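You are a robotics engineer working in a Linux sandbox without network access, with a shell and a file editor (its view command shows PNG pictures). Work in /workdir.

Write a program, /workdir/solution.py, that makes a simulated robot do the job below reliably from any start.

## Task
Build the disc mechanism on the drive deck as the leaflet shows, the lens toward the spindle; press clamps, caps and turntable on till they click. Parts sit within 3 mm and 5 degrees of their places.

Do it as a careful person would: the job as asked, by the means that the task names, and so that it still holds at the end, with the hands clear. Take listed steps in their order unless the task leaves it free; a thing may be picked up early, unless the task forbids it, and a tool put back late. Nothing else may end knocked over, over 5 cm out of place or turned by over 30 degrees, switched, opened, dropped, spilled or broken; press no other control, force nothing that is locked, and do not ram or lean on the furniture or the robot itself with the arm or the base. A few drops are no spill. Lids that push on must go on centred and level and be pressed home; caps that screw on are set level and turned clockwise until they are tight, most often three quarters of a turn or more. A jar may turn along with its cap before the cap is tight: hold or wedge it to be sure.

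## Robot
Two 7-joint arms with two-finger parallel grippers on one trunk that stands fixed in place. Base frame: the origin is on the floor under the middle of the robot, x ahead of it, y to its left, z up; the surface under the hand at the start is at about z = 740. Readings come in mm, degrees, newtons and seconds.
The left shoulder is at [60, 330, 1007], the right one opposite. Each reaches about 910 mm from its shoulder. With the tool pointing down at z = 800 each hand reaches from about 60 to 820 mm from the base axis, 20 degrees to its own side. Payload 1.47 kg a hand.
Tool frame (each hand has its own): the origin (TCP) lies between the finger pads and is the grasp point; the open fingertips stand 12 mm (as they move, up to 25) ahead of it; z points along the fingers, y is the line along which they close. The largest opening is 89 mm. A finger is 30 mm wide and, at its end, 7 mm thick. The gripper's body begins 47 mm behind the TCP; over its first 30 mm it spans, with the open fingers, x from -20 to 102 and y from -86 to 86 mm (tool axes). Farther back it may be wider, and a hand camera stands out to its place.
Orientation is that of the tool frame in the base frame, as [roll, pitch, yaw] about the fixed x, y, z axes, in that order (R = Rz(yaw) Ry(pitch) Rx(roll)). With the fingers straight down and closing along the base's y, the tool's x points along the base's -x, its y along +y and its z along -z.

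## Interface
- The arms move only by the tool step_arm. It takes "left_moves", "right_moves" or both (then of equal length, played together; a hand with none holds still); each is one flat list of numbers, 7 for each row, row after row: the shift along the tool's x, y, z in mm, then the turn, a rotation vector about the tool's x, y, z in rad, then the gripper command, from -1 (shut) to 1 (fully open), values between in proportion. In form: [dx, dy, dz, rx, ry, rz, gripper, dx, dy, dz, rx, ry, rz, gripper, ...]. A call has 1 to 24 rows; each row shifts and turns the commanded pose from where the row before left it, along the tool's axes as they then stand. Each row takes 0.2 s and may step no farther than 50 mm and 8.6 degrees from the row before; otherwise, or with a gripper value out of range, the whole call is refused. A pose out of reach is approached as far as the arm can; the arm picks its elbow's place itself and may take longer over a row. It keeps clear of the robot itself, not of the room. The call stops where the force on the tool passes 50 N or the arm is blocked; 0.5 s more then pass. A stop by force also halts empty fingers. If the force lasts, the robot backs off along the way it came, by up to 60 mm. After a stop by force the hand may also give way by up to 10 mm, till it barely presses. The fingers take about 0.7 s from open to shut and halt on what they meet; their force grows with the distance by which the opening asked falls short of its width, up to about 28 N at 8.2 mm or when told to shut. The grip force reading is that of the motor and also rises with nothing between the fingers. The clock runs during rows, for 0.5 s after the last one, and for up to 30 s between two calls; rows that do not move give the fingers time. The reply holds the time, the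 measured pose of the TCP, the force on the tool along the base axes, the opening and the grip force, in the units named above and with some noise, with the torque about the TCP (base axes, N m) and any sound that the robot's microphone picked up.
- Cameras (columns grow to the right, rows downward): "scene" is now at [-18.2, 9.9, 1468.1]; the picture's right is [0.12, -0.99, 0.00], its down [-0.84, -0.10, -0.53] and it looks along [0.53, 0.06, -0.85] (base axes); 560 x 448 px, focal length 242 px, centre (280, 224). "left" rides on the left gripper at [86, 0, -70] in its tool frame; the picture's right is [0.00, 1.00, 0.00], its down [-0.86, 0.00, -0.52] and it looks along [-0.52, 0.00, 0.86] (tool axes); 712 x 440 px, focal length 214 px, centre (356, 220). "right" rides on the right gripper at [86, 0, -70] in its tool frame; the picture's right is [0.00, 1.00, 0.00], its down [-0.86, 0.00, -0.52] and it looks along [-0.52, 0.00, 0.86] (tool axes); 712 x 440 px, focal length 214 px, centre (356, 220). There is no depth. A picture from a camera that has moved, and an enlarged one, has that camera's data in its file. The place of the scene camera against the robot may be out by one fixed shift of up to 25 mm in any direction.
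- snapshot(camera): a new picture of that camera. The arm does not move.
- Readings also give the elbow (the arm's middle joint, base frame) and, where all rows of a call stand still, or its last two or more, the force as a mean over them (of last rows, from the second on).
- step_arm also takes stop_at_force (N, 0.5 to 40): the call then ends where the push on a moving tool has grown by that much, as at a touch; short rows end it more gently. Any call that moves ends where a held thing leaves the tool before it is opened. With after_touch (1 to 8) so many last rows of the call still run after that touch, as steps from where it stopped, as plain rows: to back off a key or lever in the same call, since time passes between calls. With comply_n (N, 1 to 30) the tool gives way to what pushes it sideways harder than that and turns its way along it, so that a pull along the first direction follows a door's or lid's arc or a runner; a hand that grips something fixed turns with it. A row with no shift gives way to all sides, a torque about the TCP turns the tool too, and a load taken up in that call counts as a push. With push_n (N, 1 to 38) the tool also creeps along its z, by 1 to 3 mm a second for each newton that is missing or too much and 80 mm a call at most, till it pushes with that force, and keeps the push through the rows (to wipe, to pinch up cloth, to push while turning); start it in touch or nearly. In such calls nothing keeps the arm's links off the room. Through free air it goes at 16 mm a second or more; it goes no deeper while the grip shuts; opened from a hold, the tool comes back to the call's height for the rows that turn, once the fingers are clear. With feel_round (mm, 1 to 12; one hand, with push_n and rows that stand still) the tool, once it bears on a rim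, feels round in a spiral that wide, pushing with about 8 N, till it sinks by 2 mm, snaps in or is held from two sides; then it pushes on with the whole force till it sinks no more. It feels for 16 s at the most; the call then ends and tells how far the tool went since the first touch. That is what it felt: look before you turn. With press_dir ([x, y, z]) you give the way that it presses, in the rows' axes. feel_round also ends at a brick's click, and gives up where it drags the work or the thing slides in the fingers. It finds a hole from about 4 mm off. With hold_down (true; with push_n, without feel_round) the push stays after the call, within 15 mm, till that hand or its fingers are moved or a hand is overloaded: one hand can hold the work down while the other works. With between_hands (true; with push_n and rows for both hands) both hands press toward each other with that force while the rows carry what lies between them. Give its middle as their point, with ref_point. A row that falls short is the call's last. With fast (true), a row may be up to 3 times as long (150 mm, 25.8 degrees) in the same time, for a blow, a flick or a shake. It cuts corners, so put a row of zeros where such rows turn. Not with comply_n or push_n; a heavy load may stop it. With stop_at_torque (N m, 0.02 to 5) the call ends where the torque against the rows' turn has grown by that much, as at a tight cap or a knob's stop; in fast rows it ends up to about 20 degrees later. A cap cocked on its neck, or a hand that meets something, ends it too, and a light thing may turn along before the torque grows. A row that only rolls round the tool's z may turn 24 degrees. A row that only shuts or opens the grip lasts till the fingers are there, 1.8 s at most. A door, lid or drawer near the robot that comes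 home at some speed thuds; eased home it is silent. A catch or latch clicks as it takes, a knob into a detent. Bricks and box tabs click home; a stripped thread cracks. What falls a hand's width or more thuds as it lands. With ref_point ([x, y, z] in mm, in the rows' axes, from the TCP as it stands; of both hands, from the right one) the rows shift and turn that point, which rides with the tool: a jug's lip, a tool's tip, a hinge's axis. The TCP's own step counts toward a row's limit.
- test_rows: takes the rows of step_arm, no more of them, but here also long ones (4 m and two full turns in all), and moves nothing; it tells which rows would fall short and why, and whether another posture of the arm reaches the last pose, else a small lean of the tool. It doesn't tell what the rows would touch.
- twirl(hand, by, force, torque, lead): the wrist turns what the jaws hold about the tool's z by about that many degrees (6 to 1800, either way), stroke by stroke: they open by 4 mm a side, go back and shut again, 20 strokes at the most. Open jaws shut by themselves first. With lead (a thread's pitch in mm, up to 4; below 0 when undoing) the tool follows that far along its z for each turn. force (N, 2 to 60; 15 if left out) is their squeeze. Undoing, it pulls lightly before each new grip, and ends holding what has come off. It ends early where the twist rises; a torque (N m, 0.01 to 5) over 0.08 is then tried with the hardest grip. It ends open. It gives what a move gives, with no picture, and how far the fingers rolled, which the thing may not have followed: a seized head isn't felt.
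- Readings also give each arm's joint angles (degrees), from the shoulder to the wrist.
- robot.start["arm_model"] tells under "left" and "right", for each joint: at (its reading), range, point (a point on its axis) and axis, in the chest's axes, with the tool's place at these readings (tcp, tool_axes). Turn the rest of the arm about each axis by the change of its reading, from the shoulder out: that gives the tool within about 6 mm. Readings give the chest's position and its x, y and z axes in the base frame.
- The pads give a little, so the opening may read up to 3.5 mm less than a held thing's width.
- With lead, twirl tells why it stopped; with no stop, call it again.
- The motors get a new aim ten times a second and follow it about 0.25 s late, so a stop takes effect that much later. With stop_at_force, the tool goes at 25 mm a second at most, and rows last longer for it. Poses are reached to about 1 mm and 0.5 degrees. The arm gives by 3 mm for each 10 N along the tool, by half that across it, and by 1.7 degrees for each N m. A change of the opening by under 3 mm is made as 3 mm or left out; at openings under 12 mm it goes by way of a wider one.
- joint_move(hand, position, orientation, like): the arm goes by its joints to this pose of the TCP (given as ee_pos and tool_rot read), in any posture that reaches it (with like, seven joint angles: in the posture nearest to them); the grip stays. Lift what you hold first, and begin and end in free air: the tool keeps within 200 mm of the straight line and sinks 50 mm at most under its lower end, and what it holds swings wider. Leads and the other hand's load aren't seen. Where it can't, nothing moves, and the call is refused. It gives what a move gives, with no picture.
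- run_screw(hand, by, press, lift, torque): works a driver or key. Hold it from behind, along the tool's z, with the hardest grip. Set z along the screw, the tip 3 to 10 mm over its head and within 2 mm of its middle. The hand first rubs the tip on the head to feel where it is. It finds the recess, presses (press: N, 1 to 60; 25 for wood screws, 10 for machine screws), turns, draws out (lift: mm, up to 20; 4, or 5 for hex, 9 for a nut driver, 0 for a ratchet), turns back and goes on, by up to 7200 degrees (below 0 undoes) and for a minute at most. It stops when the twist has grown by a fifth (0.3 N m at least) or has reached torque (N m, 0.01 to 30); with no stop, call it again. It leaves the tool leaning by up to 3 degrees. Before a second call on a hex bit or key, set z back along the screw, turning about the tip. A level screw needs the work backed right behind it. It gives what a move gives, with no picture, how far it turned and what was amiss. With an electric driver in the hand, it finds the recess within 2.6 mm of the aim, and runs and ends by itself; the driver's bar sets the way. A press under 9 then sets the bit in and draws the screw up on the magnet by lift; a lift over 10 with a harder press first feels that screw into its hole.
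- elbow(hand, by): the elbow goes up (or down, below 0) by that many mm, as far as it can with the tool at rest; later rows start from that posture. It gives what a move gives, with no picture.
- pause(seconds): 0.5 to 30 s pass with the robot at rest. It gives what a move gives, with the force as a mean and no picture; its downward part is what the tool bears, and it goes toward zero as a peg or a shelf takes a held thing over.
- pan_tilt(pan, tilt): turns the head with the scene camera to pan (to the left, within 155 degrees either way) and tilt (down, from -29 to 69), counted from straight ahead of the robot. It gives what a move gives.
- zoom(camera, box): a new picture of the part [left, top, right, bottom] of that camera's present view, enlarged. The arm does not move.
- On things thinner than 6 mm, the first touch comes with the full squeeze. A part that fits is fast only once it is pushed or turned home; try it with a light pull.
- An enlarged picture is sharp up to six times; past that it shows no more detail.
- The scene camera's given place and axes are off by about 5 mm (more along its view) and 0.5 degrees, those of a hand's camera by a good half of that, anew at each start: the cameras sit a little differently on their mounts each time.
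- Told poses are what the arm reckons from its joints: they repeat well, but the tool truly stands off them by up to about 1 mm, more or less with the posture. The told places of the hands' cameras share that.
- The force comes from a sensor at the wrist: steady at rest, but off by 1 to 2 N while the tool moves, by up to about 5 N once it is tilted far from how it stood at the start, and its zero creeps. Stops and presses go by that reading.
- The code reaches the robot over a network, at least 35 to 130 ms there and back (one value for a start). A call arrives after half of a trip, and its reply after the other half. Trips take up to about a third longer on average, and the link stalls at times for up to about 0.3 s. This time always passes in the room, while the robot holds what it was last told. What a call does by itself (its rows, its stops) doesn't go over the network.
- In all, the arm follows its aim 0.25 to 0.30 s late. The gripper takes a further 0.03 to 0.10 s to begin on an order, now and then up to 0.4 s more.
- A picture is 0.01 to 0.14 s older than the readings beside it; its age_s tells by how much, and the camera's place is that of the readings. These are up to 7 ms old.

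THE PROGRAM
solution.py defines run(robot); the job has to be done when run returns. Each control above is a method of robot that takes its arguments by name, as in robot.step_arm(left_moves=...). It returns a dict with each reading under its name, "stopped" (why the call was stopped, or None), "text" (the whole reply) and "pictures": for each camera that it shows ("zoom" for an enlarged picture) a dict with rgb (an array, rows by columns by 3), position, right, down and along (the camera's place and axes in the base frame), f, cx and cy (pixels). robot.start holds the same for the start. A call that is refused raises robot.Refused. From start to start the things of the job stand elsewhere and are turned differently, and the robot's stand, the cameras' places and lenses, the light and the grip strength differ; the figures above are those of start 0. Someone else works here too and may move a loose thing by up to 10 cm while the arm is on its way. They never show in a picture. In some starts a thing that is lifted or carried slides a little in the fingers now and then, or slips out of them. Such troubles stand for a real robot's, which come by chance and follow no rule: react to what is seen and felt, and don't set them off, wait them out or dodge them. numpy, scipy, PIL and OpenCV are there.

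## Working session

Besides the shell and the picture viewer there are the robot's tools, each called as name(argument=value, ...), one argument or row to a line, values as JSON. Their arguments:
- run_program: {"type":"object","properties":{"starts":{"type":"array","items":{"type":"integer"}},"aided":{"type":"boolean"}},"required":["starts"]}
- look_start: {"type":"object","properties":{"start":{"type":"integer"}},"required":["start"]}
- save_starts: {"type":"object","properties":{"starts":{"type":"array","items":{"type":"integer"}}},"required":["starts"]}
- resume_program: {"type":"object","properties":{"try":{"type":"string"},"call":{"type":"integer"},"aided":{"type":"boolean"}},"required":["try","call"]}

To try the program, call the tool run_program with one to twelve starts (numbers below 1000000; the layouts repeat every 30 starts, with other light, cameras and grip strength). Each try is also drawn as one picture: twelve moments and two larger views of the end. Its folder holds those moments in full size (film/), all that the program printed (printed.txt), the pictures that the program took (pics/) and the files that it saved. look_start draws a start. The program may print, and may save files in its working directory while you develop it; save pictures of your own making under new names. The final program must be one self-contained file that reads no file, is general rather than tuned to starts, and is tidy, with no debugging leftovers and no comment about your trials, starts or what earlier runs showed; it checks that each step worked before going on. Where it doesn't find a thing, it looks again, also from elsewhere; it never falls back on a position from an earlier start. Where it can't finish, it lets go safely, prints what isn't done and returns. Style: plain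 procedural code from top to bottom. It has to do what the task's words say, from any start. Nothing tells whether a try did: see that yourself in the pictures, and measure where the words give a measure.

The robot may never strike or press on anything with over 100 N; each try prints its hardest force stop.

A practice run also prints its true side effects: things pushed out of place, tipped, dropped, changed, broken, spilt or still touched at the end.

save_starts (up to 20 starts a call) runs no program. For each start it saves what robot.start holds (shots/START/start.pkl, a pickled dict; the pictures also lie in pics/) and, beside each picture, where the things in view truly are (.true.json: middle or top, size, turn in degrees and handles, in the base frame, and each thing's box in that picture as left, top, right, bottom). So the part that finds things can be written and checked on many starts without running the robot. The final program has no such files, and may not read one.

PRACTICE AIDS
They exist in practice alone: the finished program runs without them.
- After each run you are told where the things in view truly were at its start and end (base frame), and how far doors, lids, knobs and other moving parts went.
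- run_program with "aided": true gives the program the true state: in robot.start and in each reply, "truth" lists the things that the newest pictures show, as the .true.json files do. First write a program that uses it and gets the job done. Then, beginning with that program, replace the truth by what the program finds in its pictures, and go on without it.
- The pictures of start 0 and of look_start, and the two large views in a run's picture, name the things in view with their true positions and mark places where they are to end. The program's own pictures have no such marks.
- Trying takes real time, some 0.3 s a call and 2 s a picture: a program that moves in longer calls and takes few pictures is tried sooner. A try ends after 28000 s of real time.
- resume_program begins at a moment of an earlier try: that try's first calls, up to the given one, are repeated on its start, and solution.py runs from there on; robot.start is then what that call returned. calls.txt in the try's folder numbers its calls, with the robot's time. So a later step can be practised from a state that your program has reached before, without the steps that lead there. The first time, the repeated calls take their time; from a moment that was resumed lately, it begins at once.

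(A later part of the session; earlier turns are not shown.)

```bash
cd /workdir && cat src/d_fit.py src/e_move.py
```

```text
# ---------------------------------------------------------------- fitting models to pictures

def make_view(picture, mount=np.eye(4), blockers=()):
    """A picture with its camera's pose, and the (model, pose) pairs that may hide things in it."""
    axes = Rotation.from_matrix(np.column_stack([picture[k] for k in ('right', 'down', 'along')])).as_matrix()
    return SimpleNamespace(camera=pose(picture['position'], axes) @ mount, f=picture['f'],
                           centre=np.array([picture['cx'], picture['cy']]) - 0.5,
                           rgb=picture['rgb'], blurred={}, blockers=list(blockers))


def project(view, points):
    """Pixels and depths of points."""
    local = place(inverse(view.camera), points)
    depth = np.maximum(local[..., 2:], 1e-3)
    return view.centre + view.f * local[..., :2] / depth, depth[..., 0]


def in_sight(view, points, margin=3):
    pixels, depth = project(view, points)
    size = np.array(view.rgb.shape[1::-1])
    seen = (depth > 10) & (pixels > margin).all(1) & (pixels < size - 1 - margin).all(1)
    for model, frame in view.blockers:
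        back = inverse(frame)
        eye = place(back, view.camera[:3, 3])
        seen[seen] = cast(model, eye, place(back, points[seen]) - eye).min(1) > 1
    return seen


def sample(view, pixels, blur):
    """The colours at an array of pixels, after a blur of about that many pixels."""
    level = int(np.clip(round(2 * np.log2(max(blur, 0.1))), -1, 6))
    if level not in view.blurred:
        view.blurred[level] = cv2.GaussianBlur(view.rgb.astype(np.float32), (0, 0), 2 ** (level / 2))
    grid = pixels.reshape(len(pixels), -1, 2).astype(np.float32)
    colours = cv2.remap(view.blurred[level], grid, None, cv2.INTER_LINEAR, borderMode=cv2.BORDER_REPLICATE)
    return colours.reshape(*pixels.shape[:-1], 3)


def edges_in_view(view, model, frame):
    """The model's edge points and tangents that the view shows, in the model's frame."""
    edges = visible_edges(model, place(inverse(frame), view.camera[:3, 3]))
    points = place(frame, edges[:, :3])
    end_on = np.abs((unit(points - view.camera[:3, 3]) * (edges[:, 3:] @ frame[:3, :3].T)).sum(1)) > 0.96
    return edges[in_sight(view, points) & ~end_on]


def match_edges(view, edges, frame, reach):
    """For each edge point the best edge of the picture within about reach mm of it.

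    Gives the points, the directions in which they were searched, how far off the picture's edges
    lie that way (mm), and how well each is matched (0 to 1).
    """
    points = place(frame, edges[:, :3])
    pixels, depth = project(view, points)
    along = unit(project(view, points + 0.1 * edges[:, 3:] @ frame[:3, :3].T)[0] - pixels)
    across = along[:, ::-1] * [-1, 1]
    rays = (pixels - view.centre) / view.f
    normals = np.c_[across, -(across * rays).sum(1)] @ view.camera[:3, :3].T
    scale = view.f / np.median(depth)
    step = max(0.6, reach * scale / 5)
    steps = np.arange(-12, 13) * step
    sideways = np.linspace(-1, 1, 5) * max(1.5, 0.6 * scale, 1.5 * step)
    grid = (pixels[:, None, None] + steps[:, None, None] * across[:, None, None]
            + sideways[:, None] * along[:, None, None])
    profile = sample(view, grid, 0.8 * step).mean(2)
    change = np.linalg.norm(profile[:, 2:] - profile[:, :-2], axis=2)
    before, here, after = change[:, :-2], change[:, 1:-1], change[:, 2:]
    peak = (here >= before) & (here > after)
    fine = np.where(peak, 0.5 * (before - after) / np.minimum(before - 2 * here + after, -1e-6), 0)
    distance = (steps[2:-2] + fine * step) * (depth / view.f)[:, None]
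    contrast = here / (profile[:, 2:-2].mean(2) + 25) * max(1, 1.5 / step)
    quality = peak * contrast ** 2 / (contrast ** 2 + 0.07 ** 2) * np.exp(-0.5 * (distance / max(reach, 0.7 / scale)) ** 2)
    best = (quality * contrast ** 0.25).argmax(1)[:, None]
    return (points, normals, np.take_along_axis(distance, best, 1)[:, 0], np.take_along_axis(quality, best, 1)[:, 0])


def firmness(shifts, turns, axes=np.eye(3)):
    """How firmly a pose is known that is good to these shifts (mm) and turns (degrees) along the axes."""
    spread = np.r_[np.broadcast_to(shifts, 3), np.radians(np.broadcast_to(turns, 3))]
    both = np.kron(np.eye(2), axes)
    return both @ np.diag(spread ** -2.0) @ both.T


def fit(views, model, frame, reaches=(2, 1.4, 1, 0.7, 0.5, 0.3, 0.2, 0.15), known=None):
    """Draw a pose onto the edges in the views; known is a (pose, firmness) that holds it too.

    Gives the pose, and the share of the model's edges that the views bear out.
    """
    support = 0.0
    for reach in reaches:
        normal, right, qualities = firmness(4 * reach, 20 * reach), np.zeros(6), []
        for view in views:
            edges = edges_in_view(view, model, frame)
            if len(edges) < 4:
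                continue
            points, normals, distance, quality = match_edges(view, edges, frame, reach)
            rows = np.c_[normals, np.cross(points - frame[:3, 3], normals)]
            weights = quality / (0.25 + reach) ** 2
            normal += rows.T @ (rows * weights[:, None])
            right += rows.T @ (weights * distance)
            qualities.append(quality)
        if not qualities:
            return frame, 0.0
        if known:
            normal += known[1]
            right += known[1] @ offset(known[0], frame)
        frame = nudged(frame, np.linalg.solve(normal, right))
        support = np.concatenate(qualities).mean()
    return frame, support


def rail_ends(view, frame):
    """The ends of the bright streak that a rail near this pose makes over the dark deck, and how plain they are."""
    steps, sideways = np.arange(-62, 62, 0.25), np.arange(-32, 33) * 0.25
    across = unit(np.cross(frame[:3, 2], frame[:3, 3] - view.camera[:3, 3]))
    grid = place(frame, np.outer(steps, Z))[:, None] + np.outer(sideways, across)
    light = np.log(ndimage.uniform_filter1d(sample(view, project(view, grid)[0], 0.7).max(2), 13, axis=1) + 40)
    streak = light - np.maximum(np.roll(light, 14, 1), np.roll(light, -14, 1))
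    rows = np.arange(len(steps))
    lines = [np.round(np.interp(steps, (-38, 38), ends)).astype(int) for ends in product(range(16, 49), repeat=2)]
    columns = max(lines, key=lambda columns: streak[rows, columns][np.abs(steps) < 36].sum())
    rise = 7.5 * ndimage.gaussian_filter1d(light[rows, columns], 3, order=1)
    ends, plain = [], []
    for side in (-1, 1):
        best = (-side * rise * np.exp(-0.5 * ((steps - side * 38.5) / 14) ** 2)).argmax()
        end = grid[best, columns[best]]
        slant = np.radians(angle(end - view.camera[:3, 3], side * frame[:3, 2]))
        ends.append(end - side * 1.8 * max(1 / np.tan(slant), 0) * frame[:3, 2])
        plain.append(-side * rise[best])
    return np.array(ends), min(plain)


def fit_rail(view, frame):
    """Shift and tilt a rail that the view shows lengthwise onto its ends, if they are plain."""
    ends, plain = rail_ends(view, frame)
    across = unit(np.cross(frame[:3, 2], frame[:3, 3] - view.camera[:3, 3]))

    def moved(values):
        return nudged(frame, np.r_[values[0] * frame[:3, 2], values[1] * across])

    def misfit(values):
        return (project(view, place(moved(values), RAIL_ENDS))[0] - project(view, ends)[0]).ravel()

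    return moved(least_squares(misfit, [0, 0]).x) if plain > 0.3 else frame


def rail_lies(view, frame):
    """Whether the view shows a rail in just this pose."""
    ends, plain = rail_ends(view, frame)
    off = place(inverse(frame), ends) - RAIL_ENDS
    note('rail', plain, np.linalg.norm(off[:, :2], axis=1), off[:, 2].mean(), off[1, 2] - off[0, 2])
    return plain > 0.3 and np.linalg.norm(off[:, :2], axis=1).max() < 1.7 and abs(off[:, 2].mean()) < 2 and np.ptp(off[:, 2]) < 1.4


# ---------------------------------------------------------------- the arms

HANDS = ('left', 'right')
SIDE = {'left': 1, 'right': -1}
DOWN = turn(Y, 180)  # fingers straight down, camera toward the robot
FULL_GAP = 89.2
GIVE = 0.3  # mm by which the arm gives for each newton along the tool
READY = np.array([0.0, -35, 0, 135, 0, 80, 80])
PARKED = np.array([0.0, -62, 0, 125, 0, 117, 0])


def other(hand):
    return HANDS[1 - HANDS.index(hand)]


def arm_chain(hand, joints):
    """The tool's pose at these joint angles (rad), with a point on each joint's axis and the axis."""
    arm = cell.arms[hand]
    chain, points, axes = arm.chest, [], []
    for point, axis, change in zip(arm.points, arm.axes, joints - arm.joints):
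        points.append(place(chain, point))
        axes.append(chain[:3, :3] @ axis)
        about = cv2.Rodrigues(axis * change)[0]
        chain = chain @ pose(point - about @ point, about)
    return chain @ arm.tool, np.array(points), np.array(axes)


def from_shoulder(hand, position):
    return position - place(cell.arms[hand].chest, cell.arms[hand].points[0])


def posture(hand, tool):
    """Joint angles (degrees) with the elbow up that reach the pose well inside their ranges, or None."""
    upright = aligning(tool[:3, 2], -Z) @ tool
    toward = np.degrees(np.arctan2(*from_shoulder(hand, place(tool, [0, 0, -250]))[1::-1]))
    roll = SIDE[hand] * (heading(upright) - toward)
    joints = np.radians([-SIDE[hand] * toward, 20, 0, 105, 0, 55, (roll + 180) % 360 - 180])
    for _ in range(30):
        reached, points, axes = arm_chain(hand, joints)
        error = np.r_[offset(tool, reached) * [1, 1, 1, 300, 300, 300], -100 * joints[2]]
        if np.abs(error).max() < 0.01:
            joints = (np.degrees(joints) + 180) % 360 - 180
            inside = 20 < joints[3] < 178 and abs(joints[4]) < 110 and -80 < joints[5] < 150 and abs(joints[6]) < 163
            return joints if inside else None
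        slope = np.r_[np.cross(axes, reached[:3, 3] - points).T, 300 * axes.T, 100 * np.eye(7)[2:3]]
        step = np.linalg.solve(slope.T @ slope + 100 * np.eye(7), slope.T @ error)
        joints = joints + step * min(1, 0.5 / np.abs(step).max())
    return None


def tool_pose(hand):
    axes = Rotation.from_euler('xyz', cell.reading[hand + '_tool_rot'], degrees=True).as_matrix()
    return pose(cell.reading[hand + '_ee_pos'], axes)


def joint_angles(hand):
    return np.array(cell.reading[hand + '_joint angles'])


def finger_gap(hand):
    return cell.reading[hand + '_finger_gap']


def tool_force(hand):
    return np.array(cell.reading[hand + '_force'])


def waypoints(start, goal, step):
    """Poses a row apart on the straight way from the start to the goal."""
    whole = offset(goal, start)
    count = int(np.ceil(max(np.linalg.norm(whole[:3]) / step, np.linalg.norm(whole[3:]) / 0.13) - 1e-3))
    return [nudged(start, whole * (row + 1) / count) for row in range(count)]


def rows_through(hand, poses):
    arm, rows = cell.arms[hand], []
    for before, after in zip([arm.aim] + poses, poses):
        relative = inverse(before) @ after
        rows += [*relative[:3, 3], *rotation_vector(relative[:3, :3]), 2 * arm.opening / FULL_GAP - 1]
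    return {hand + '_moves': [float(value) for value in rows]}


def heed(reading):
    cell.reading = reading
    cell.clicked |= 'snap' in reading['text'] or 'click' in reading['text']


def hold_still():
    heed(cell.robot.pause(seconds=0.5))


def play(hand, poses, **options):
    """Take the tool through the poses. Tells whether it ran to the end without a stop."""
    arm = cell.arms[hand]
    for first in range(0, len(poses), 24):
        piece = poses[first:first + 24]
        heed(cell.robot.step_arm(**rows_through(hand, piece), **options))
        arm.aim = piece[-1]
        behind = np.linalg.norm(offset(tool_pose(hand), arm.aim).reshape(2, 3), axis=1) * [1, 100]
        if cell.reading['stopped'] or behind.max() > 3 + 2 * GIVE * np.linalg.norm(tool_force(hand)):
            arm.aim = tool_pose(hand)
            return False
    return True


def move(hand, goal, step=45.0, **options):
    """A short straight move."""
    return play(hand, waypoints(cell.arms[hand].aim, goal, step), **options)


def set_opening(hand, gap):
    arm = cell.arms[hand]
    if arm.opening != min(gap, FULL_GAP):
        arm.opening = float(min(gap, FULL_GAP))
        play(hand, [arm.aim] * 2)


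def settle(hand, goal):
    """Take out what the tool is still short of a pose that it has nearly reached."""
    for _ in range(4):
        error = offset(goal, tool_pose(hand))
        if np.linalg.norm(error[:3] * [1, 1, 0.5]) < 0.3 and np.linalg.norm(error[3:]) < 0.008:
            break
        if not move(hand, nudged(cell.arms[hand].aim, error)):
            return False
    return True


def swing(hand, joints, halvings=2):
    """Go by the joints into this posture, in halves if that is refused. Tells whether the arm got there."""
    goal = arm_chain(hand, np.radians(joints))[0]
    orientation = Rotation.from_matrix(goal[:3, :3]).as_euler('xyz', degrees=True)
    try:
        heed(cell.robot.joint_move(hand=hand, position=goal[:3, 3].tolist(), orientation=orientation.tolist(), like=joints.tolist()))
    except cell.robot.Refused:
        return halvings > 0 and all(swing(hand, end, halvings - 1) for end in ((joint_angles(hand) + joints) / 2, joints))
    arrived = not cell.reading['stopped'] and np.linalg.norm(tool_pose(hand)[:3, 3] - goal[:3, 3]) < 3
    cell.arms[hand].aim = goal if arrived else tool_pose(hand)
    return arrived


# ---------------------------------------------------------------- keeping clear

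def surface_points(solids, spacing):
    """Points all over the faces of boxes."""
    found = []
    for s in solids:
        ticks = [np.linspace(a, b, int(np.ceil((b - a) / spacing)) + 1) for a, b in zip(s.low, s.high)]
        grid = np.stack(np.meshgrid(*ticks), -1).reshape(-1, 3)
        found.append(grid[((grid == s.low) | (grid == s.high)).any(1)])
    return np.vstack(found)


BODY_POINTS = surface_points(HAND_BODY + HAND_CAMERA, 12)


@lru_cache
def finger_points(gap):
    """Points on the fingers, closer together toward the tips, whose corners are rounded."""
    solids = finger_solids(gap)
    points = np.vstack([surface_points(solids[0:2] + solids[4:6], 3.5), surface_points(solids[2:4] + solids[6:8], 8)])
    corner = (np.abs(points[:, 0]) == 15) & (points[:, 2] == tip_ahead(gap))
    points[corner] -= np.sign(points[corner]) * [0.9, 0, 0.9]
    return points


def distances(model, local, within=np.inf):
    """How far each point, given in the model's frame, lies outside it (below 0 inside), counted up to within."""
    near = ((model.bounds[:, 0] < local.max(0) + within) & (model.bounds[:, 1] > local.min(0) - within)).all(1)
    boxes, cones, local = model.boxes[near[:len(model.boxes)]], model.cones[near[len(model.boxes):]], local[:, None, :]
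    beyond = np.maximum(boxes[:, 0] - local, local - boxes[:, 1])
    radial = np.linalg.norm(local[..., :2] - cones[:, :2], axis=2) - np.maximum(cones[:, 2], cones[:, 4])
    axial = np.maximum(cones[:, 3] - local[..., 2], local[..., 2] - cones[:, 5])
    beyond = np.concatenate([beyond, np.stack([radial, axial, np.full_like(axial, -1e3)], 2)], 1)
    return (np.linalg.norm(np.maximum(beyond, 0), axis=2) + np.minimum(beyond.max(2), 0)).min(1, initial=within)


def things(but=None):
    """The (model, pose) of everything known to stand on the table, the mat aside."""
    fixed = [(DECK_BODY, cell.deck), (STANDS, cell.mat), (LEAFLET, cell.leaflet), (SURROUNDINGS, cell.mat)]
    parts = [(SHAPES[part.kind], part.frame) for part in cell.parts if part is not but and part.frame is not None]
    return [(model, frame) for model, frame in fixed if frame is not None] + parts


def room_for(points, obstacles, enough=20.0):
    """The least distance from the points to the obstacles, counted up to enough."""
    least, low, high = enough, points.min(0), points.max(0)
    for model, frame in obstacles:
        middle = place(frame, model.middle)
        if np.maximum(low - middle, middle - high).max() < model.radius + least:
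            local = place(inverse(frame), points)
            near = local[((local > model.low - least - 1) & (local < model.high + least + 1)).all(1)]
            if len(near):
                least = min(least, distances(model, near, max(least, 0)).min())
    return least


def over_ground(points):
    """The least height of the points over the table, the mat and the deck's top."""
    grounds = [(model, frame) for model, frame in ((MAT_BLOCK, cell.mat), (DECK_TOP, cell.deck)) if frame is not None]
    return min(points[:, 2].min() - TABLE_Z, room_for(points, grounds, 100))


def link_points(hand, joints):
    """Points along the middle of the arm, from the shoulder to the hand."""
    tool, points, axes = arm_chain(hand, np.radians(joints))
    forearm = points[4] + axes[4] * ((points[3] - points[4]) @ axes[4])
    corners = [points[1], points[3], forearm, points[5], place(tool, -220 * Z), place(tool, -60 * Z)]
    return np.vstack([np.linspace(a, b, 6) for a, b in zip(corners, corners[1:])])


def between_arms(hand, links, other_joints):
    return np.linalg.norm(links[:, None] - link_points(other(hand), other_joints), axis=2).min() - 150


def arm_room(hand, joints):
    """How much room the arm's links have in this posture, the other arm counted."""
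    links = link_points(hand, joints)
    return min(over_ground(links) - 50, room_for(links[:-2], things(), 100) - 50,
               between_arms(hand, links, joint_angles(other(hand))))


def within_reach(hand, tool, but=None):
    """Whether the arm reaches the pose with its links and the hand's body clear of everything."""
    body, obstacles = place(tool, BODY_POINTS), things(but)
    if over_ground(body) < 8 or room_for(body, obstacles, 8) < 6:
        return False
    joints = posture(hand, tool)
    if joints is None:
        return False
    links = link_points(hand, joints)
    low = links[14:-5][links[14:-5, 2] < 1130]
    return (over_ground(links[:-5]) > 75 and room_for(links[:-5], obstacles, 75) > 70 and between_arms(hand, links, PARKED) > 40
            and (np.linalg.norm(low[:, :2] - links[0, :2], axis=1) > 150).all())


def raised(frame, height):
    return shift(z=height) @ frame


def swing_clear(hand, joints):
    """Swing into the posture high over the table, by way of another one where the arm has no room."""
    def clear(start, end, margin):
        needed = min(margin, arm_room(hand, start))
        for between in np.linspace(start, end, 16)[1:]:
            body = place(arm_chain(hand, np.radians(between))[0], BODY_POINTS[::5])
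            if arm_room(hand, between) < needed or body[:, 2].min() < 900 or room_for(body, things(), 40) < 30:
                return False
        return True

    now = joint_angles(hand)
    if clear(now, joints, 25):
        return swing(hand, joints)
    chance = np.random.default_rng(0)
    for margin in np.linspace(20, -10, 2000):
        detour = now + chance.random() * (joints - now) + chance.normal(size=7) * [20, 20, 20, 12, 12, 10, 0]
        if clear(now, detour, margin) and clear(detour, joints, margin):
            return swing(hand, detour) and swing(hand, joints)
    return False


def travel(hand, goal, but=None):
    """Go up clear of everything, across, and down to the goal. Tells whether the tool got there."""
    arm = cell.arms[hand]
    park(other(hand))
    if arm.parked and not swing_clear(hand, READY):
        return False
    arm.parked = False
    points = np.vstack([BODY_POINTS, finger_points(round(finger_gap(hand)))[::5]])
    if arm.holds:
        points = np.vstack([points, place(arm.grip, SHAPES[arm.holds.kind].points[::3])])
    obstacles = things(but or arm.holds)

    def clear(joints):
        swept = place(arm_chain(hand, np.radians(joints))[0], points)
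        return over_ground(swept) > 25 and room_for(swept, obstacles, 12) > 11 and arm_room(hand, joints) > 15

    for floor in MAT_Z + np.array([32, 55, 76, 110, 150, 200]):
        start, end = [raised(frame, max(0, floor - place(frame, points)[:, 2].min())) for frame in (arm.aim, goal)]
        first, last = posture(hand, start), posture(hand, end)
        if first is not None and last is not None and all(map(clear, np.linspace(first, last, 20))):
            return move(hand, start) and swing(hand, last) and move(hand, goal, 25, stop_at_force=15)
    if np.abs(joint_angles(hand) - READY).max() < 5:
        return False
    toward = arm_chain(hand, np.radians(READY))[0][:3, 3] - arm.aim[:3, 3]
    return (move(hand, raised(arm.aim, max(0, 900 - arm.aim[2, 3]))) and move(hand, pose(0.3 * toward) @ arm.aim)
            and swing_clear(hand, READY) and travel(hand, goal, but))


def park(hand):
    """Fold the arm back over its shoulder."""
    arm = cell.arms[hand]
    if not arm.parked:
        move(hand, raised(arm.aim, max(0, 900 - arm.aim[2, 3])))
        arm.parked = swing_clear(hand, np.r_[PARKED[:6], joint_angles(hand)[6]])
```

```bash
cd /workdir && cat src/f_look.py
```

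```text
# ---------------------------------------------------------------- looking

HAND_EYE = pose((86, 0, -70), np.array([[0, 1, 0], [-0.856, 0, -0.517], [-0.517, 0, 0.856]]).T)
PICTURE, FOCAL = np.array([712, 440]), 214


def hand_view(hand, picture):
    arm = cell.arms[hand]
    own = shape(finger_solids(finger_gap(hand) - 1) + HAND_BODY[:2], (), 20)
    view = make_view(picture, arm.mount, [(own, tool_pose(hand))])
    view.hand, view.tool = hand, tool_pose(hand)
    return view


def look(hand, point, reach):
    """An enlarged picture of what lies within reach mm of the point."""
    local = place(inverse(tool_pose(hand) @ HAND_EYE), point)
    depth = max(local[2], 20)
    half = np.clip(reach * FOCAL * np.linalg.norm(local) / depth ** 2, 37, 219) * PICTURE / PICTURE[1]
    centre = np.clip(PICTURE / 2 + FOCAL * local[:2] / depth, half, PICTURE - half)
    corners = [int(round(value)) for value in (*(centre - half), *(centre + half))]
    return hand_view(hand, cell.robot.zoom(camera=hand, box=corners)['pictures']['zoom'])


def from_above(view, point, reach, scale):
    """The view as if the camera looked straight down: a square round the point, with scale pixels a mm."""
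    half = int(reach * scale)
    eye = view.camera[:3, 3]
    level = SimpleNamespace(camera=pose(eye, np.diag([1.0, -1, -1])), f=scale * (eye[2] - point[2]), blurred={},
                            centre=half - scale * (point - eye)[:2] * [1, -1], blockers=[], hand=view.hand)
    ticks = np.arange(-half, half + 1) / scale
    ground = point + np.stack(np.meshgrid(ticks, -ticks, [0]), -1)[:, :, 0]
    level.rgb = sample(view, project(view, ground)[0], 0.4 * view.f / np.linalg.norm(point - eye) / scale)
    coarse = ground[::4, ::4]
    seen = in_sight(view, coarse.reshape(-1, 3)).reshape(coarse.shape[:2])
    level.seen = np.kron(ndimage.minimum_filter(seen, 3), np.ones((4, 4)))[:len(ticks), :len(ticks)] > 0
    return level


def charted(view, point, reach, scale=1.0, haze=25, deck_borders=()):
    """The view from above, with maps of each paint and of its edges in twelve directions.

    The mat's borders and those given of the deck are left out, and haze weakens the edges among dark things.
    """
    level = from_above(view, point, reach, scale)
    smooth = cv2.GaussianBlur(level.rgb, (0, 0), 0.5)
    dx, dy = cv2.Sobel(smooth, -1, 1, 0) / 4, cv2.Sobel(smooth, -1, 0, 1) / 4
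    xx, xy, yy = (dx * dx).sum(2), (dx * dy).sum(2), (dy * dy).sum(2)
    across = 0.5 * np.arctan2(2 * xy, xx - yy)
    contrast = (xx + yy) / (smooth.mean(2) + haze) ** 2
    strength = level.seen * contrast / (contrast + 0.15 ** 2)
    for frame, (a, b, width) in [*product([cell.mat], MAT_BORDERS), *product([cell.deck], deck_borders)]:
        ends = project(level, place(frame, [a, b]))[0]
        border = cv2.line(np.zeros_like(across), *ends.round().astype(int).tolist(), 1, int(width * scale))
        strength *= 1 - border * (np.cos(across - np.arctan2(*(ends[1] - ends[0])[::-1])) ** 2 < 0.07)
    level.edges = np.array([cv2.GaussianBlur(strength * (np.sin(across - direction) ** 8 - 0.27) / 0.73, (0, 0), 0.6)
                            for direction in np.radians(range(0, 180, 15), dtype=np.float32)])
    telling = np.array([{'steel': 0.15, 'white': 0.6}.get(paint, 1) for paint in PAINTS], np.float32)
    level.paints = level.seen * paint_maps(level.rgb, cell.arms[view.hand].white) * telling[:, None, None]
    return level


def paint_maps(rgb, white):
    """For each paint, how well the colours match it, from -1 to 1."""
    light = np.log((rgb + 8) / (white + 8)).astype(np.float32)
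    tones = (light[..., 0] - light[..., 1], light[..., 1] - light[..., 2], light.max(-1))
    maps = []
    for ranges in PAINTS.values():
        outside = [np.maximum(low - tone, tone - high) / soft for tone, (low, high), soft in zip(tones, ranges, (0.03, 0.04, 0.1))]
        maps.append(1 - np.clip(np.max(outside, axis=0), 0, 2))
    return np.array(maps)


def painted_points(model, eye):
    """Points evenly all over what the eye sees of the model's paint, and which paint each shows."""
    across = aligning(Z, unit(model.middle - eye))[:3, :2]
    grid = np.mgrid[-1:1:15j, -1:1:15j].reshape(2, -1).T
    rays = model.middle - eye + model.radius * grid @ across.T
    hits = cast(model, eye, rays)
    paints = model.paints[hits.argmin(1)]
    met = np.isfinite(hits.min(1)) & (paints >= 0)
    return eye + rays[met] * hits.min(1)[met, None], paints[met]


def summed(maps, layers, pixels, half):
    """The sum of the maps at the pixels, each in its layer, for every shift of them by up to half."""
    corners = np.round(pixels).astype(int) - half
    inside = ((corners >= 0) & (corners < len(maps[0]) - 2 * half)).all(1)
    windows = np.lib.stride_tricks.sliding_window_view(maps, (2 * half + 1, 2 * half + 1), (1, 2))
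    return windows[layers[inside], corners[inside, 1], corners[inside, 0]].sum(0)


def slide(levels, model, frame, reach):
    """Slide the model over the charted views by up to reach mm. Gives the best score and its pose."""
    scale = np.mean([level.f / project(level, place(frame, model.middle))[1] for level in levels])
    half, score = int(reach * scale), 0
    for level in levels:
        eye = place(inverse(frame), level.camera[:3, 3])
        edges = visible_edges(model, eye)
        pixels = project(level, place(frame, edges[:, :3]))[0]
        along = project(level, place(frame, edges[:, :3] + edges[:, 3:]))[0] - pixels
        directions = np.round(np.degrees(np.arctan2(along[:, 1], along[:, 0])) / 15).astype(int) % 12
        apart = np.unique(pixels // 2.5 @ [1, 4096], return_index=True)[1]
        evidence = summed(level.edges, directions[apart], pixels[apart], half)
        if model is SHAPES['rail']:  # a line that runs on past both ends is something else
            onward = np.diff(project(level, place(frame, [-15 * Z, 15 * Z]))[0], axis=0)
            ends = [(side, apart[side * edges[apart, 2] > 12]) for side in (-1, 1)]
            past = [summed(level.edges, directions[end], pixels[end] + side * onward, half) for side, end in ends]
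            evidence -= 2.5 * ndimage.maximum_filter(np.maximum(*past), 4).clip(0)
        points, paints = painted_points(model, eye)
        colour = summed(level.paints, paints, project(level, place(frame, points))[0], half)
        score = score + evidence / np.sqrt(len(apart)) + 0.4 * colour / np.sqrt(max(len(paints), 1))
    row, column = np.unravel_index(score.argmax(), score.shape)
    return score.max() / len(levels), shift((column - half) / scale, (half - row) / scale) @ frame


def best_slide(levels, model, frames, reach):
    return max((slide(levels, model, frame, reach) for frame in frames), key=lambda found: found[0])


def best_rectangle(views, test, centre, reach, size, headings, scale):
    """The level rectangle of this size, near the centre, that best marks off what passes the test."""
    evidence = 0
    for view in views:
        level = from_above(view, centre, reach + max(size) / 2, scale)
        ticks = (np.arange(len(level.rgb)) - len(level.rgb) // 2) / scale
        ground = centre + np.stack(np.meshgrid(ticks, -ticks, [0]), -1)[:, :, 0]
        evidence = evidence + (level.seen * test(level.rgb, ground)).astype(np.float32)
    half = int((np.hypot(*size) / 2 + 20) * scale)
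    ticks = np.arange(-half, half + 1) / scale
    grid = np.stack(np.meshgrid(ticks, -ticks, [0]), -1)[:, :, 0]
    found = []
    for degrees in headings:
        outside = (np.abs(place(turn(Z, -degrees), grid)[..., :2]) - np.array(size) / 2).max(2)
        kernel = np.where(outside < 0, 1, np.where(outside < 16, -1, 0)).astype(np.float32)
        score = cv2.filter2D(evidence, -1, kernel, borderType=cv2.BORDER_CONSTANT)
        found.append((score.max(), degrees, ground.reshape(-1, 3)[score.argmax()]))
    _, degrees, position = max(found, key=lambda entry: entry[0])
    return pose(position) @ turn(Z, degrees)


def greyish(rgb, brighter_than):
    return (np.ptp(rgb, axis=-1) < 0.27 * rgb.max(-1)) & (rgb.mean(-1) > brighter_than)


def lying_flat(frame, slack=30.0):
    """What is known of a thing that lies on the table at about this pose."""
    return frame, firmness((slack, slack, 0.02), (0.005, 0.005, 10))


def find_mat(views):
    """Find the mat, and take its grey as each camera's white."""
    frame = best_rectangle(views, lambda rgb, _: 2 * greyish(rgb, 80) - 1, np.array([500, 0, MAT_Z]), 260,
                           (320, 760), range(-30, 31), 0.25)
    cell.mat, support = fit(views, MAT_TOP, frame, (10, 8, 6, 4, 3, 2, 2), lying_flat(frame))
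    points = place(cell.mat, surface_points(box(-140, 140, -360, 360, 0, 0.1), 10))
    for hand in HANDS:
        colours = np.vstack([sample(v, project(v, points[in_sight(v, points)])[0][None], 1)[0] for v in views if v.hand == hand])
        cell.arms[hand].white = np.median(colours[greyish(colours, 80)], axis=0)
    return support > 0.3


def find_leaflet(views):
    def paper(rgb, ground):
        return (2 * greyish(rgb, 90) - 1) * (place(inverse(cell.mat), ground)[..., 0] > 166)
    foot = best_rectangle(views, paper, place(cell.mat, [220, 50, -3]), 130, (16, 420),
                          heading(cell.mat) + np.arange(-14, 15), 0.5) @ shift(x=-8)
    frame = foot @ turn(Y, LEAFLET_LEAN)
    cell.leaflet = fit(views, LEAFLET, frame, (6, 4, 3, 2), lying_flat(frame, 5))[0]


def find_deck(views):
    """Find the deck roughly; which way round it stands is left to a closer look."""
    def dark(rgb, ground):
        return (2 * (rgb.mean(-1) < 85) - 1) * (np.abs(place(inverse(cell.mat), ground)[..., 0]) < 190)
    put_deck(best_rectangle(views, dark, cell.mat[:3, 3] + 16 * Z, 260, (216, 136), range(0, 180, 3), 0.35))


def viewpoints(hand, point, height, back, but=None):
    """Reachable poses, from all sides, with the camera this high over the point and this far back from it."""
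    poses = [pose(point) @ turn(Z, degrees) @ shift(86 - back, 0, height - 70) @ DOWN for degrees in range(0, 360, 30)]
    return [tool for tool in poses if within_reach(hand, tool, but)]


def deck_in_views(views, frame, reaches=(2, 1.5, 1, 0.7, 0.5, 0.3, 0.2, 0.15)):
    """The deck's pose as these views of one hand show it, and how well they bear it out."""
    covers = [(SHAPES[part.kind], part.frame) for part in cell.parts if part.frame is not None]
    return fit([hiding(view, covers) for view in views], DECK, frame, reaches, (frame, firmness(4, 0.7)))


def refine_mount(hand):
    """Work out how the camera sits on the hand from all its sightings of the deck."""
    arm = cell.arms[hand]

    def misfit(values):
        mount = nudged(np.eye(4), values[:6])
        errors = [values[:6] / np.r_[[3.0] * 3, [0.006] * 3]]
        for camera, seen in arm.sightings:
            deck = nudged(cell.deck, np.r_[values[6:8], 0, 0, 0, values[8]])
            errors.append(offset(camera @ mount @ seen, deck) / np.r_[[0.4] * 3, [0.002] * 3])
        return np.concatenate(errors)

    values = least_squares(misfit, np.zeros(9), x_scale=np.r_[1, 1, 1, [0.003] * 3, 1, 1, 0.003], loss='soft_l1').x
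    arm.mount = nudged(np.eye(4), values[:6])
    put_deck(nudged(cell.deck, np.r_[values[6:8], 0, 0, 0, values[8]]))


def put_deck(frame):
    """Take this pose, set flat on the mat, as the deck's; the parts in their seats go with it."""
    cell.deck = shift(*frame[:2, 3], MAT_Z) @ turn(Z, heading(frame))
    for part in cell.parts:
        if part.seat is not None:
            part.frame = cell.deck @ part.seat


def study_deck(hand):
    """Look at the deck from several sides, to place it exactly and to calibrate the hand's camera."""
    arm = cell.arms[hand]
    middle = place(cell.deck, 20 * Z)
    stations = viewpoints(hand, middle, 190, 60)
    stations.sort(key=lambda tool: posture(hand, tool)[6])
    arm.sightings = []
    for index in sorted(set(np.linspace(0, len(stations) - 1, min(4, len(stations))).round().astype(int))):
        if not travel(hand, stations[index]):
            continue
        hold_still()
        level = charted(look(hand, middle, 150), middle, 190, 0.8)
        turns = range(-1, 2) if arm.sightings else [*range(-6, 7), *range(174, 187)]
        guesses = [raised(cell.deck @ turn(Z, degrees), z) for degrees in turns for z in range(-9, 10, 3)]
        rough = best_slide([level], DECK, guesses, 30)[1]
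        views = [look(hand, place(rough, [x, 0, 25]), 75) for x in (-55, 55)]
        frame, support = deck_in_views(views, rough)
        note('deck', hand, support, offset(frame, cell.deck), offset(frame, rough))
        if support > 0.5:
            put_deck(frame)
            arm.sightings.append((views[0].camera @ inverse(arm.mount), inverse(views[0].camera) @ frame))
            refine_mount(hand)
    return len(arm.sightings) >= 2
```

```bash
cd /workdir && cat src/g_find.py
```

```text
# ---------------------------------------------------------------- finding the parts

def set_on(model, frame, position, height):
    """The pose, turned as the frame is, with the model's middle over the position and its foot at this height."""
    turned = pose(axes=frame[:3, :3])
    return shift(*(position - place(turned, model.middle))[:2], height - place(turned, model.points)[:, 2].min()) @ turned


def on_deck(position):
    local = place(inverse(cell.deck), position)
    return local[2] > 19 and (np.abs(local[:2]) < DECK.high[:2]).all()


def grounds_near(kind, position, reach):
    """The slopes and heights at which such a part may lie near the position: flat, or tipped over the mat's edge."""
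    if on_deck(position):
        return [(np.eye(4), MAT_Z + level) for level in DECK_LEVELS]
    radius, local = SHAPES[kind].radius, place(inverse(cell.mat), position)
    beyond = np.abs(local[:2]) - MAT.high[:2]
    grounds = [(np.eye(4), height) for height, there in ((MAT_Z, beyond.max() < reach), (TABLE_Z, beyond.max() > -reach)) if there]
    for axis in (0, 1):
        if abs(beyond[axis] - radius / 2) < reach + radius and kind != 'rail':
            hinge = np.cross(Z, np.sign(local[axis]) * cell.mat[:3, axis])
            grounds += [(turn(hinge, degrees), TABLE_Z) for degrees in (12, 22, 33)]
    return grounds


def resting_poses(kind, position, reach, lies):
    return [set_on(SHAPES[kind], slope @ turn(Z, degrees) @ attitude, position, height)
            for slope, height in grounds_near(kind, position, reach) for attitude, yaws in lies for degrees in yaws]


def middle_of(kind, frame):
    return place(frame, SHAPES[kind].middle)


def rests(kind, frame, slack):
    """Whether the part could lie in this pose: by itself, or leaning on the mat, a stand or the deck."""
    points = place(frame, SHAPES[kind].points)
    if on_deck(middle_of(kind, frame)):
        seated = [(SHAPES[part.kind], part.frame) for part in cell.parts if part.seat is not None]
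        return abs(room_for(points, [(DECK_TOP, cell.deck), (DECK_BODY, cell.deck)] + seated)) < slack + 1
    middle = place(inverse(cell.mat), middle_of(kind, frame))
    on_mat = points[:, 2].min() > MAT_Z - 1
    if middle[0] < -205 or points[:, 2].min() < TABLE_Z - slack or on_mat and (np.abs(middle[:2]) > MAT.high[:2] + slack).any():
        return False
    apart = room_for(points, [(STANDS, cell.mat), (DECK_BODY, cell.deck)] + [(MAT, cell.mat)] * (not on_mat))
    attitudes = LIES[kind] + (RARELY_LIES[kind] if kind != 'rail' else [])
    return apart > -slack and (apart < slack or any(abs(frame[2, 2] - attitude[2, 2]) < 1e-3 for attitude, _ in attitudes))


def likeness(views, kind, frame):
    """The share of the part's paint that the views show where the pose puts it."""
    matches = [np.ones(1)]
    for view in views:
        points, paints = painted_points(SHAPES[kind], place(inverse(frame), view.camera[:3, 3]))
        seen = in_sight(view, place(frame, points))
        if seen.any():
            maps = paint_maps(sample(view, project(view, place(frame, points[seen]))[0], 1), cell.arms[view.hand].white)
            matches.append(maps[paints[seen], np.arange(seen.sum())] > 0)
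    return np.concatenate(matches).mean()


def best_view(views, position):
    """The view that shows most of what lies round the position, from nearest."""
    square = np.r_[position[:2], MAT_Z] + surface_points(box(-60, 60, -60, 60, 0, 20), 20)
    return max(views, key=lambda view: in_sight(view, square).mean() - 0.002 * np.linalg.norm(view.camera[:3, 3] - position))


def candidates(views, kinds, rare):
    """For each kind, the few places on the table that look most like it."""
    scored = {kind: [] for kind in kinds}
    for x, y in product(range(-168, 230, 64), range(-504, 540, 64)):
        centre = place(cell.mat, [x, y, 0])
        level = charted(best_view(views, centre), centre, 110)
        shown = ndimage.uniform_filter(level.paints[:, 55:-55, 55:-55], (1, 4, 4)).max((1, 2)) > 0.5
        for kind in kinds:
            if level.seen[70:-70, 70:-70].any() and (kind not in MARK or shown[list(PAINTS).index(MARK[kind])]):
                frames = resting_poses(kind, centre, 32, LIES[kind] + RARELY_LIES[kind] * rare)
                slid = [slide([level], SHAPES[kind], frame, 38) for frame in frames]
                scored[kind] += [(score, middle_of(kind, frame)) for score, frame in slid if rests(kind, frame, 3.5)]
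    found = {kind: [] for kind in kinds}
    for kind in kinds:
        for _, position in sorted(scored[kind], key=lambda entry: -entry[0]):
            if len(found[kind]) < 8 and all(np.linalg.norm(position - kept) > 18 for kept in found[kind]):
                found[kind].append(position)
    return found


def hiding(view, items):
    """The view with more things that hide what lies behind them."""
    return SimpleNamespace(**{**vars(view), 'blockers': view.blockers + list(items)})


def locate(views, kind, position, reach, tumbles=0):
    """The score and best pose of such a part within reach of the position, with so many leaning poses tried too."""
    model = SHAPES[kind]
    twins = [(SHAPES[part.kind], part.frame) for part in cell.parts if part.frame is not None
             and (part.kind == kind and part.seat is not None or (kind, part.kind) == ('rail', 'clamp'))]
    levels = [charted(hiding(view, twins), position, 2 * model.radius + reach + 5 + 20 * on_deck(position), 1.2,
                      130 if on_deck(position) else 25, DECK_BORDERS * (kind == 'rail')) for view in views]
    found = []
    for lies, doubt in ((LIES, 0), (RARELY_LIES, 0.1 if kind == 'rail' or on_deck(position) else 1)):
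        slid = sorted((slide(levels, model, frame, reach) for frame in resting_poses(kind, position, reach, lies[kind])),
                      key=lambda entry: -entry[0])
        found += [(score - doubt - 2 * (not rests(kind, frame, 2.5)), score, frame) for score, frame in slid[:40]]
    found.sort(key=lambda entry: -entry[0])
    chance = np.random.default_rng(0)
    for trial, size in enumerate(np.geomspace(1, 0.1, tumbles)):
        index = trial % 6
        step = size * chance.normal(size=6) * [0, 0, 5, 0.4, 0.4, 0.15]
        score, frame = slide(levels, model, nudged(found[index][2] @ pose(model.middle), step) @ pose(-model.middle), 6)
        if score - 0.3 > found[index][0] and rests(kind, frame, 2.5):
            found[index] = (score - 0.3, score, frame)
    return max(found, key=lambda entry: entry[0])[1:]


def spot_taken(kind, frame, but=None):
    """Whether a part in this pose would lie in something else that is known."""
    model = SHAPES[kind]
    core = place(frame, model.middle + 0.6 * (model.points - model.middle))
    return room_for(np.vstack([core, middle_of(kind, frame)]), things(but)) < -3.5 * on_deck(middle_of(kind, frame))


def mistrust(kind, frame):
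    """What is taken off the score at a place where closer looks have not found such a part."""
    return 0.8 * sum(np.linalg.norm((middle_of(kind, frame) - blank)[:2]) < 20 for blank in cell.blanks[kind])


def gone(part, views):
    """Whether the views show the part's place on the table, and nothing like it there."""
    position = middle_of(part.kind, part.frame)
    showing = [view for view in views if in_sight(view, place(part.frame, SHAPES[part.kind].points)).all()]
    if on_deck(position) or not showing:
        return False
    return all(locate([view], part.kind, position, 10)[0] < 0.6 * LEAST_SCORE[part.kind] for view in showing)


def identify(views, rare):
    """Forget the parts that the views show to be gone, and give those without a pose the best places found."""
    views = [hiding(view, [(DECK_BLOCK, cell.deck), (LEAFLET, cell.leaflet)]) for view in views]
    for part in cell.parts:
        if part.frame is not None and gone(part, views):
            part.frame = None
    missing = [part for part in cell.parts if part.frame is None]
    kinds = [kind for kind in LEAST_SCORE if any(part.kind == kind for part in missing)]
    for kind, positions in candidates(views, kinds, rare).items():
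        positions = [position for position in positions if room_for(position[None], things()) > 0]
        located = [locate([best_view(views, position)], kind, position, 7) for position in positions]
        leads = sorted(((score - mistrust(kind, frame), frame) for score, frame in located), key=lambda lead: -lead[0])
        cell.leads[kind] += leads
        for score, frame in leads:
            free = [part for part in missing if part.kind == kind and part.frame is None]
            note('candidate', kind, score, frame, spot_taken(kind, frame))
            if free and score > LEAST_SCORE[kind] and not spot_taken(kind, frame):
                free[0].frame = frame


def sweep(hand, higher=0):
    """Pictures of this hand's side of the table, strip by strip."""
    views = []
    set_opening(hand, FULL_GAP)
    for y in np.arange(-375, 430, 133)[::SIDE[hand]]:
        tool = cell.mat @ shift(-10, y, 0) @ turn(Z, -90 * SIDE[hand]) @ shift(50 - higher, 0, 220 + higher / 2) @ DOWN
        if SIDE[hand] * place(cell.mat, y * Y)[1] > 0 and travel(hand, tool):
            hold_still()
            views += [look(hand, place(cell.mat, [x, y, 0]), 105) for x in (-100, 85)]
            keep('tile', views[-2:])
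    return views


def levelled(kind, frame):
    """The pose set flat on the mat or the table; None where the part plainly does not lie so."""
    middle = middle_of(kind, frame)
    for attitude, _ in LIES[kind] + [UPRIGHT] * (kind != 'rail'):
        if kind in ('clamp', 'pickup') or abs(attitude[2, 2]) > 0.9:
            axis, wanted = frame[:3, :3] @ attitude[2, :3], Z
        else:
            axis, wanted = frame[:3, 2], frame[:3, 2] * [1, 1, 0]
        for height in (MAT_Z, TABLE_Z):
            flat = set_on(SHAPES[kind], aligning(axis, wanted) @ frame, middle, height)
            if angle(axis, wanted) < 3.5 and abs(middle_of(kind, flat)[2] - middle[2]) < 2.5:
                return flat
    return None


def stereo_views(hand, point, reach, facing):
    """Two close pictures of a place, taken side by side, by this hand and turned as in facing if that can be."""
    ground = shift(*point[:2], MAT_Z + 35 * on_deck(point))
    for hand, height, degrees in product((hand, other(hand)), (150, 190, 240), sorted(range(-150, 181, 30), key=abs)):
        middle = ground @ turn(Z, heading(facing) + 180 + degrees) @ shift(60, 0, height - 70) @ DOWN
        pair = [middle @ shift(y=y) for y in (-50, 50)]
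        pair.sort(key=lambda tool: np.linalg.norm(tool[:3, 3] - cell.arms[hand].aim[:3, 3]))
        fingers = finger_points(cell.arms[hand].opening)
        free = all(room_for(place(tool, fingers), things()) > 8 and within_reach(hand, tool) for tool in (*pair, middle))
        if free and travel(hand, pair[0]):
            hold_still()
            first = look(hand, point, reach)
            move(hand, pair[1], 34)
            hold_still()
            return [first, look(hand, point, reach)]
    return []


def examine(hand, part, facing):
    """Look closely at where the part should lie and take its exact pose. Tells whether it is there."""
    kind, model, position = part.kind, SHAPES[part.kind], middle_of(part.kind, part.frame)
    views = stereo_views(hand, position, model.radius + 22, facing)
    keep('examine', views, kind=kind, position=position)
    if not views:
        return False
    for tumbles in (1200,) if on_deck(position) else (0, 1200):
        score, rough = locate(views, kind, position, 16, tumbles)
        frame, support = fit(views, model, rough, known=(rough, firmness(2, 5)))
        note('examine', kind, score, support, likeness(views, kind, frame), frame, offset(frame, rough), tumbles)
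        plain = score / LEAST_SCORE[kind] + support > 1.62 - part.faint and support > (0.25 if tumbles else 0.4)
        if plain and likeness(views, kind, frame) > 0.3 - part.faint and not spot_taken(kind, frame, part):
            flat = levelled(kind, frame)
            part.frame = frame if flat is None else fit(views, model, flat, (1, 0.7, 0.5, 0.3), lying_flat(flat, 3))[0]
            return True
    return False


def search_views(part, views):
    keep('search', views)
    for rare in (False, True):
        if views and part.frame is None:
            identify(views, rare)


def views_round(hand, position):
    """Pictures from high up of all that lies round a place."""
    arm = cell.arms[hand]
    set_opening(hand, FULL_GAP)
    stations = viewpoints(hand, np.r_[position[:2], MAT_Z], 290, 0) or viewpoints(hand, np.r_[position[:2], MAT_Z], 260, 100)
    if not stations or not travel(hand, min(stations, key=lambda tool: angle(tool[:3, 0], arm.aim[:3, 0]))):
        return []
    hold_still()
    return [look(hand, position + side * arm.aim[:3, 0], 100) for side in (-60, 60)]


def follow_lead(part, least):
    """Give the part the best place found in this search, if its score is at least this share of a plain one."""
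    leads = [(score, frame) for score, frame in cell.leads[part.kind] if not spot_taken(part.kind, frame)]
    score, frame = max(leads, key=lambda lead: lead[0], default=(-np.inf, None))
    note('lead', score, frame)
    if score > least * LEAST_SCORE[part.kind]:
        part.frame = frame


def search_deck(hand, part):
    """Look for a part that may have fallen on the deck."""
    for x in (-58, 58):
        views = stereo_views(hand, place(cell.deck, [x, 0, 30]), 85, cell.arms[hand].aim)
        keep('searchdeck', views, kind=part.kind, x=x)
        for dx, y in product((-28, 28), (-48, 0, 48)) if views else ():
            score, frame = locate(views, part.kind, place(cell.deck, [x + dx, y, 30]), 36)
            if likeness(views, part.kind, frame) > 0.25:
                cell.leads[part.kind].append((score - mistrust(part.kind, frame), frame))
    follow_lead(part, 0.8)


def write_off(part):
    """Note that the part was not to be had where it seemed to lie."""
    cell.blanks[part.kind].append(middle_of(part.kind, part.frame))
    part.frame = None


def search_for(hand, part, near):
    """Look for a part: round the place where it was, on the deck, and all over the table; at last a faint lead will do."""
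    cell.leads[part.kind] = []
    if near is not None:
        search_views(part, views_round(hand, near))
    if part.frame is None and part.lifted:
        search_deck(hand, part)
    for side in (hand, other(hand)):
        if part.frame is None:
            search_views(part, sweep(side, 0 if near is not None else 60))
    if part.frame is None:
        follow_lead(part, 0.1)
        part.faint = min(part.faint + 0.15, 0.45)
    note('searched', part.kind, part.frame)
```

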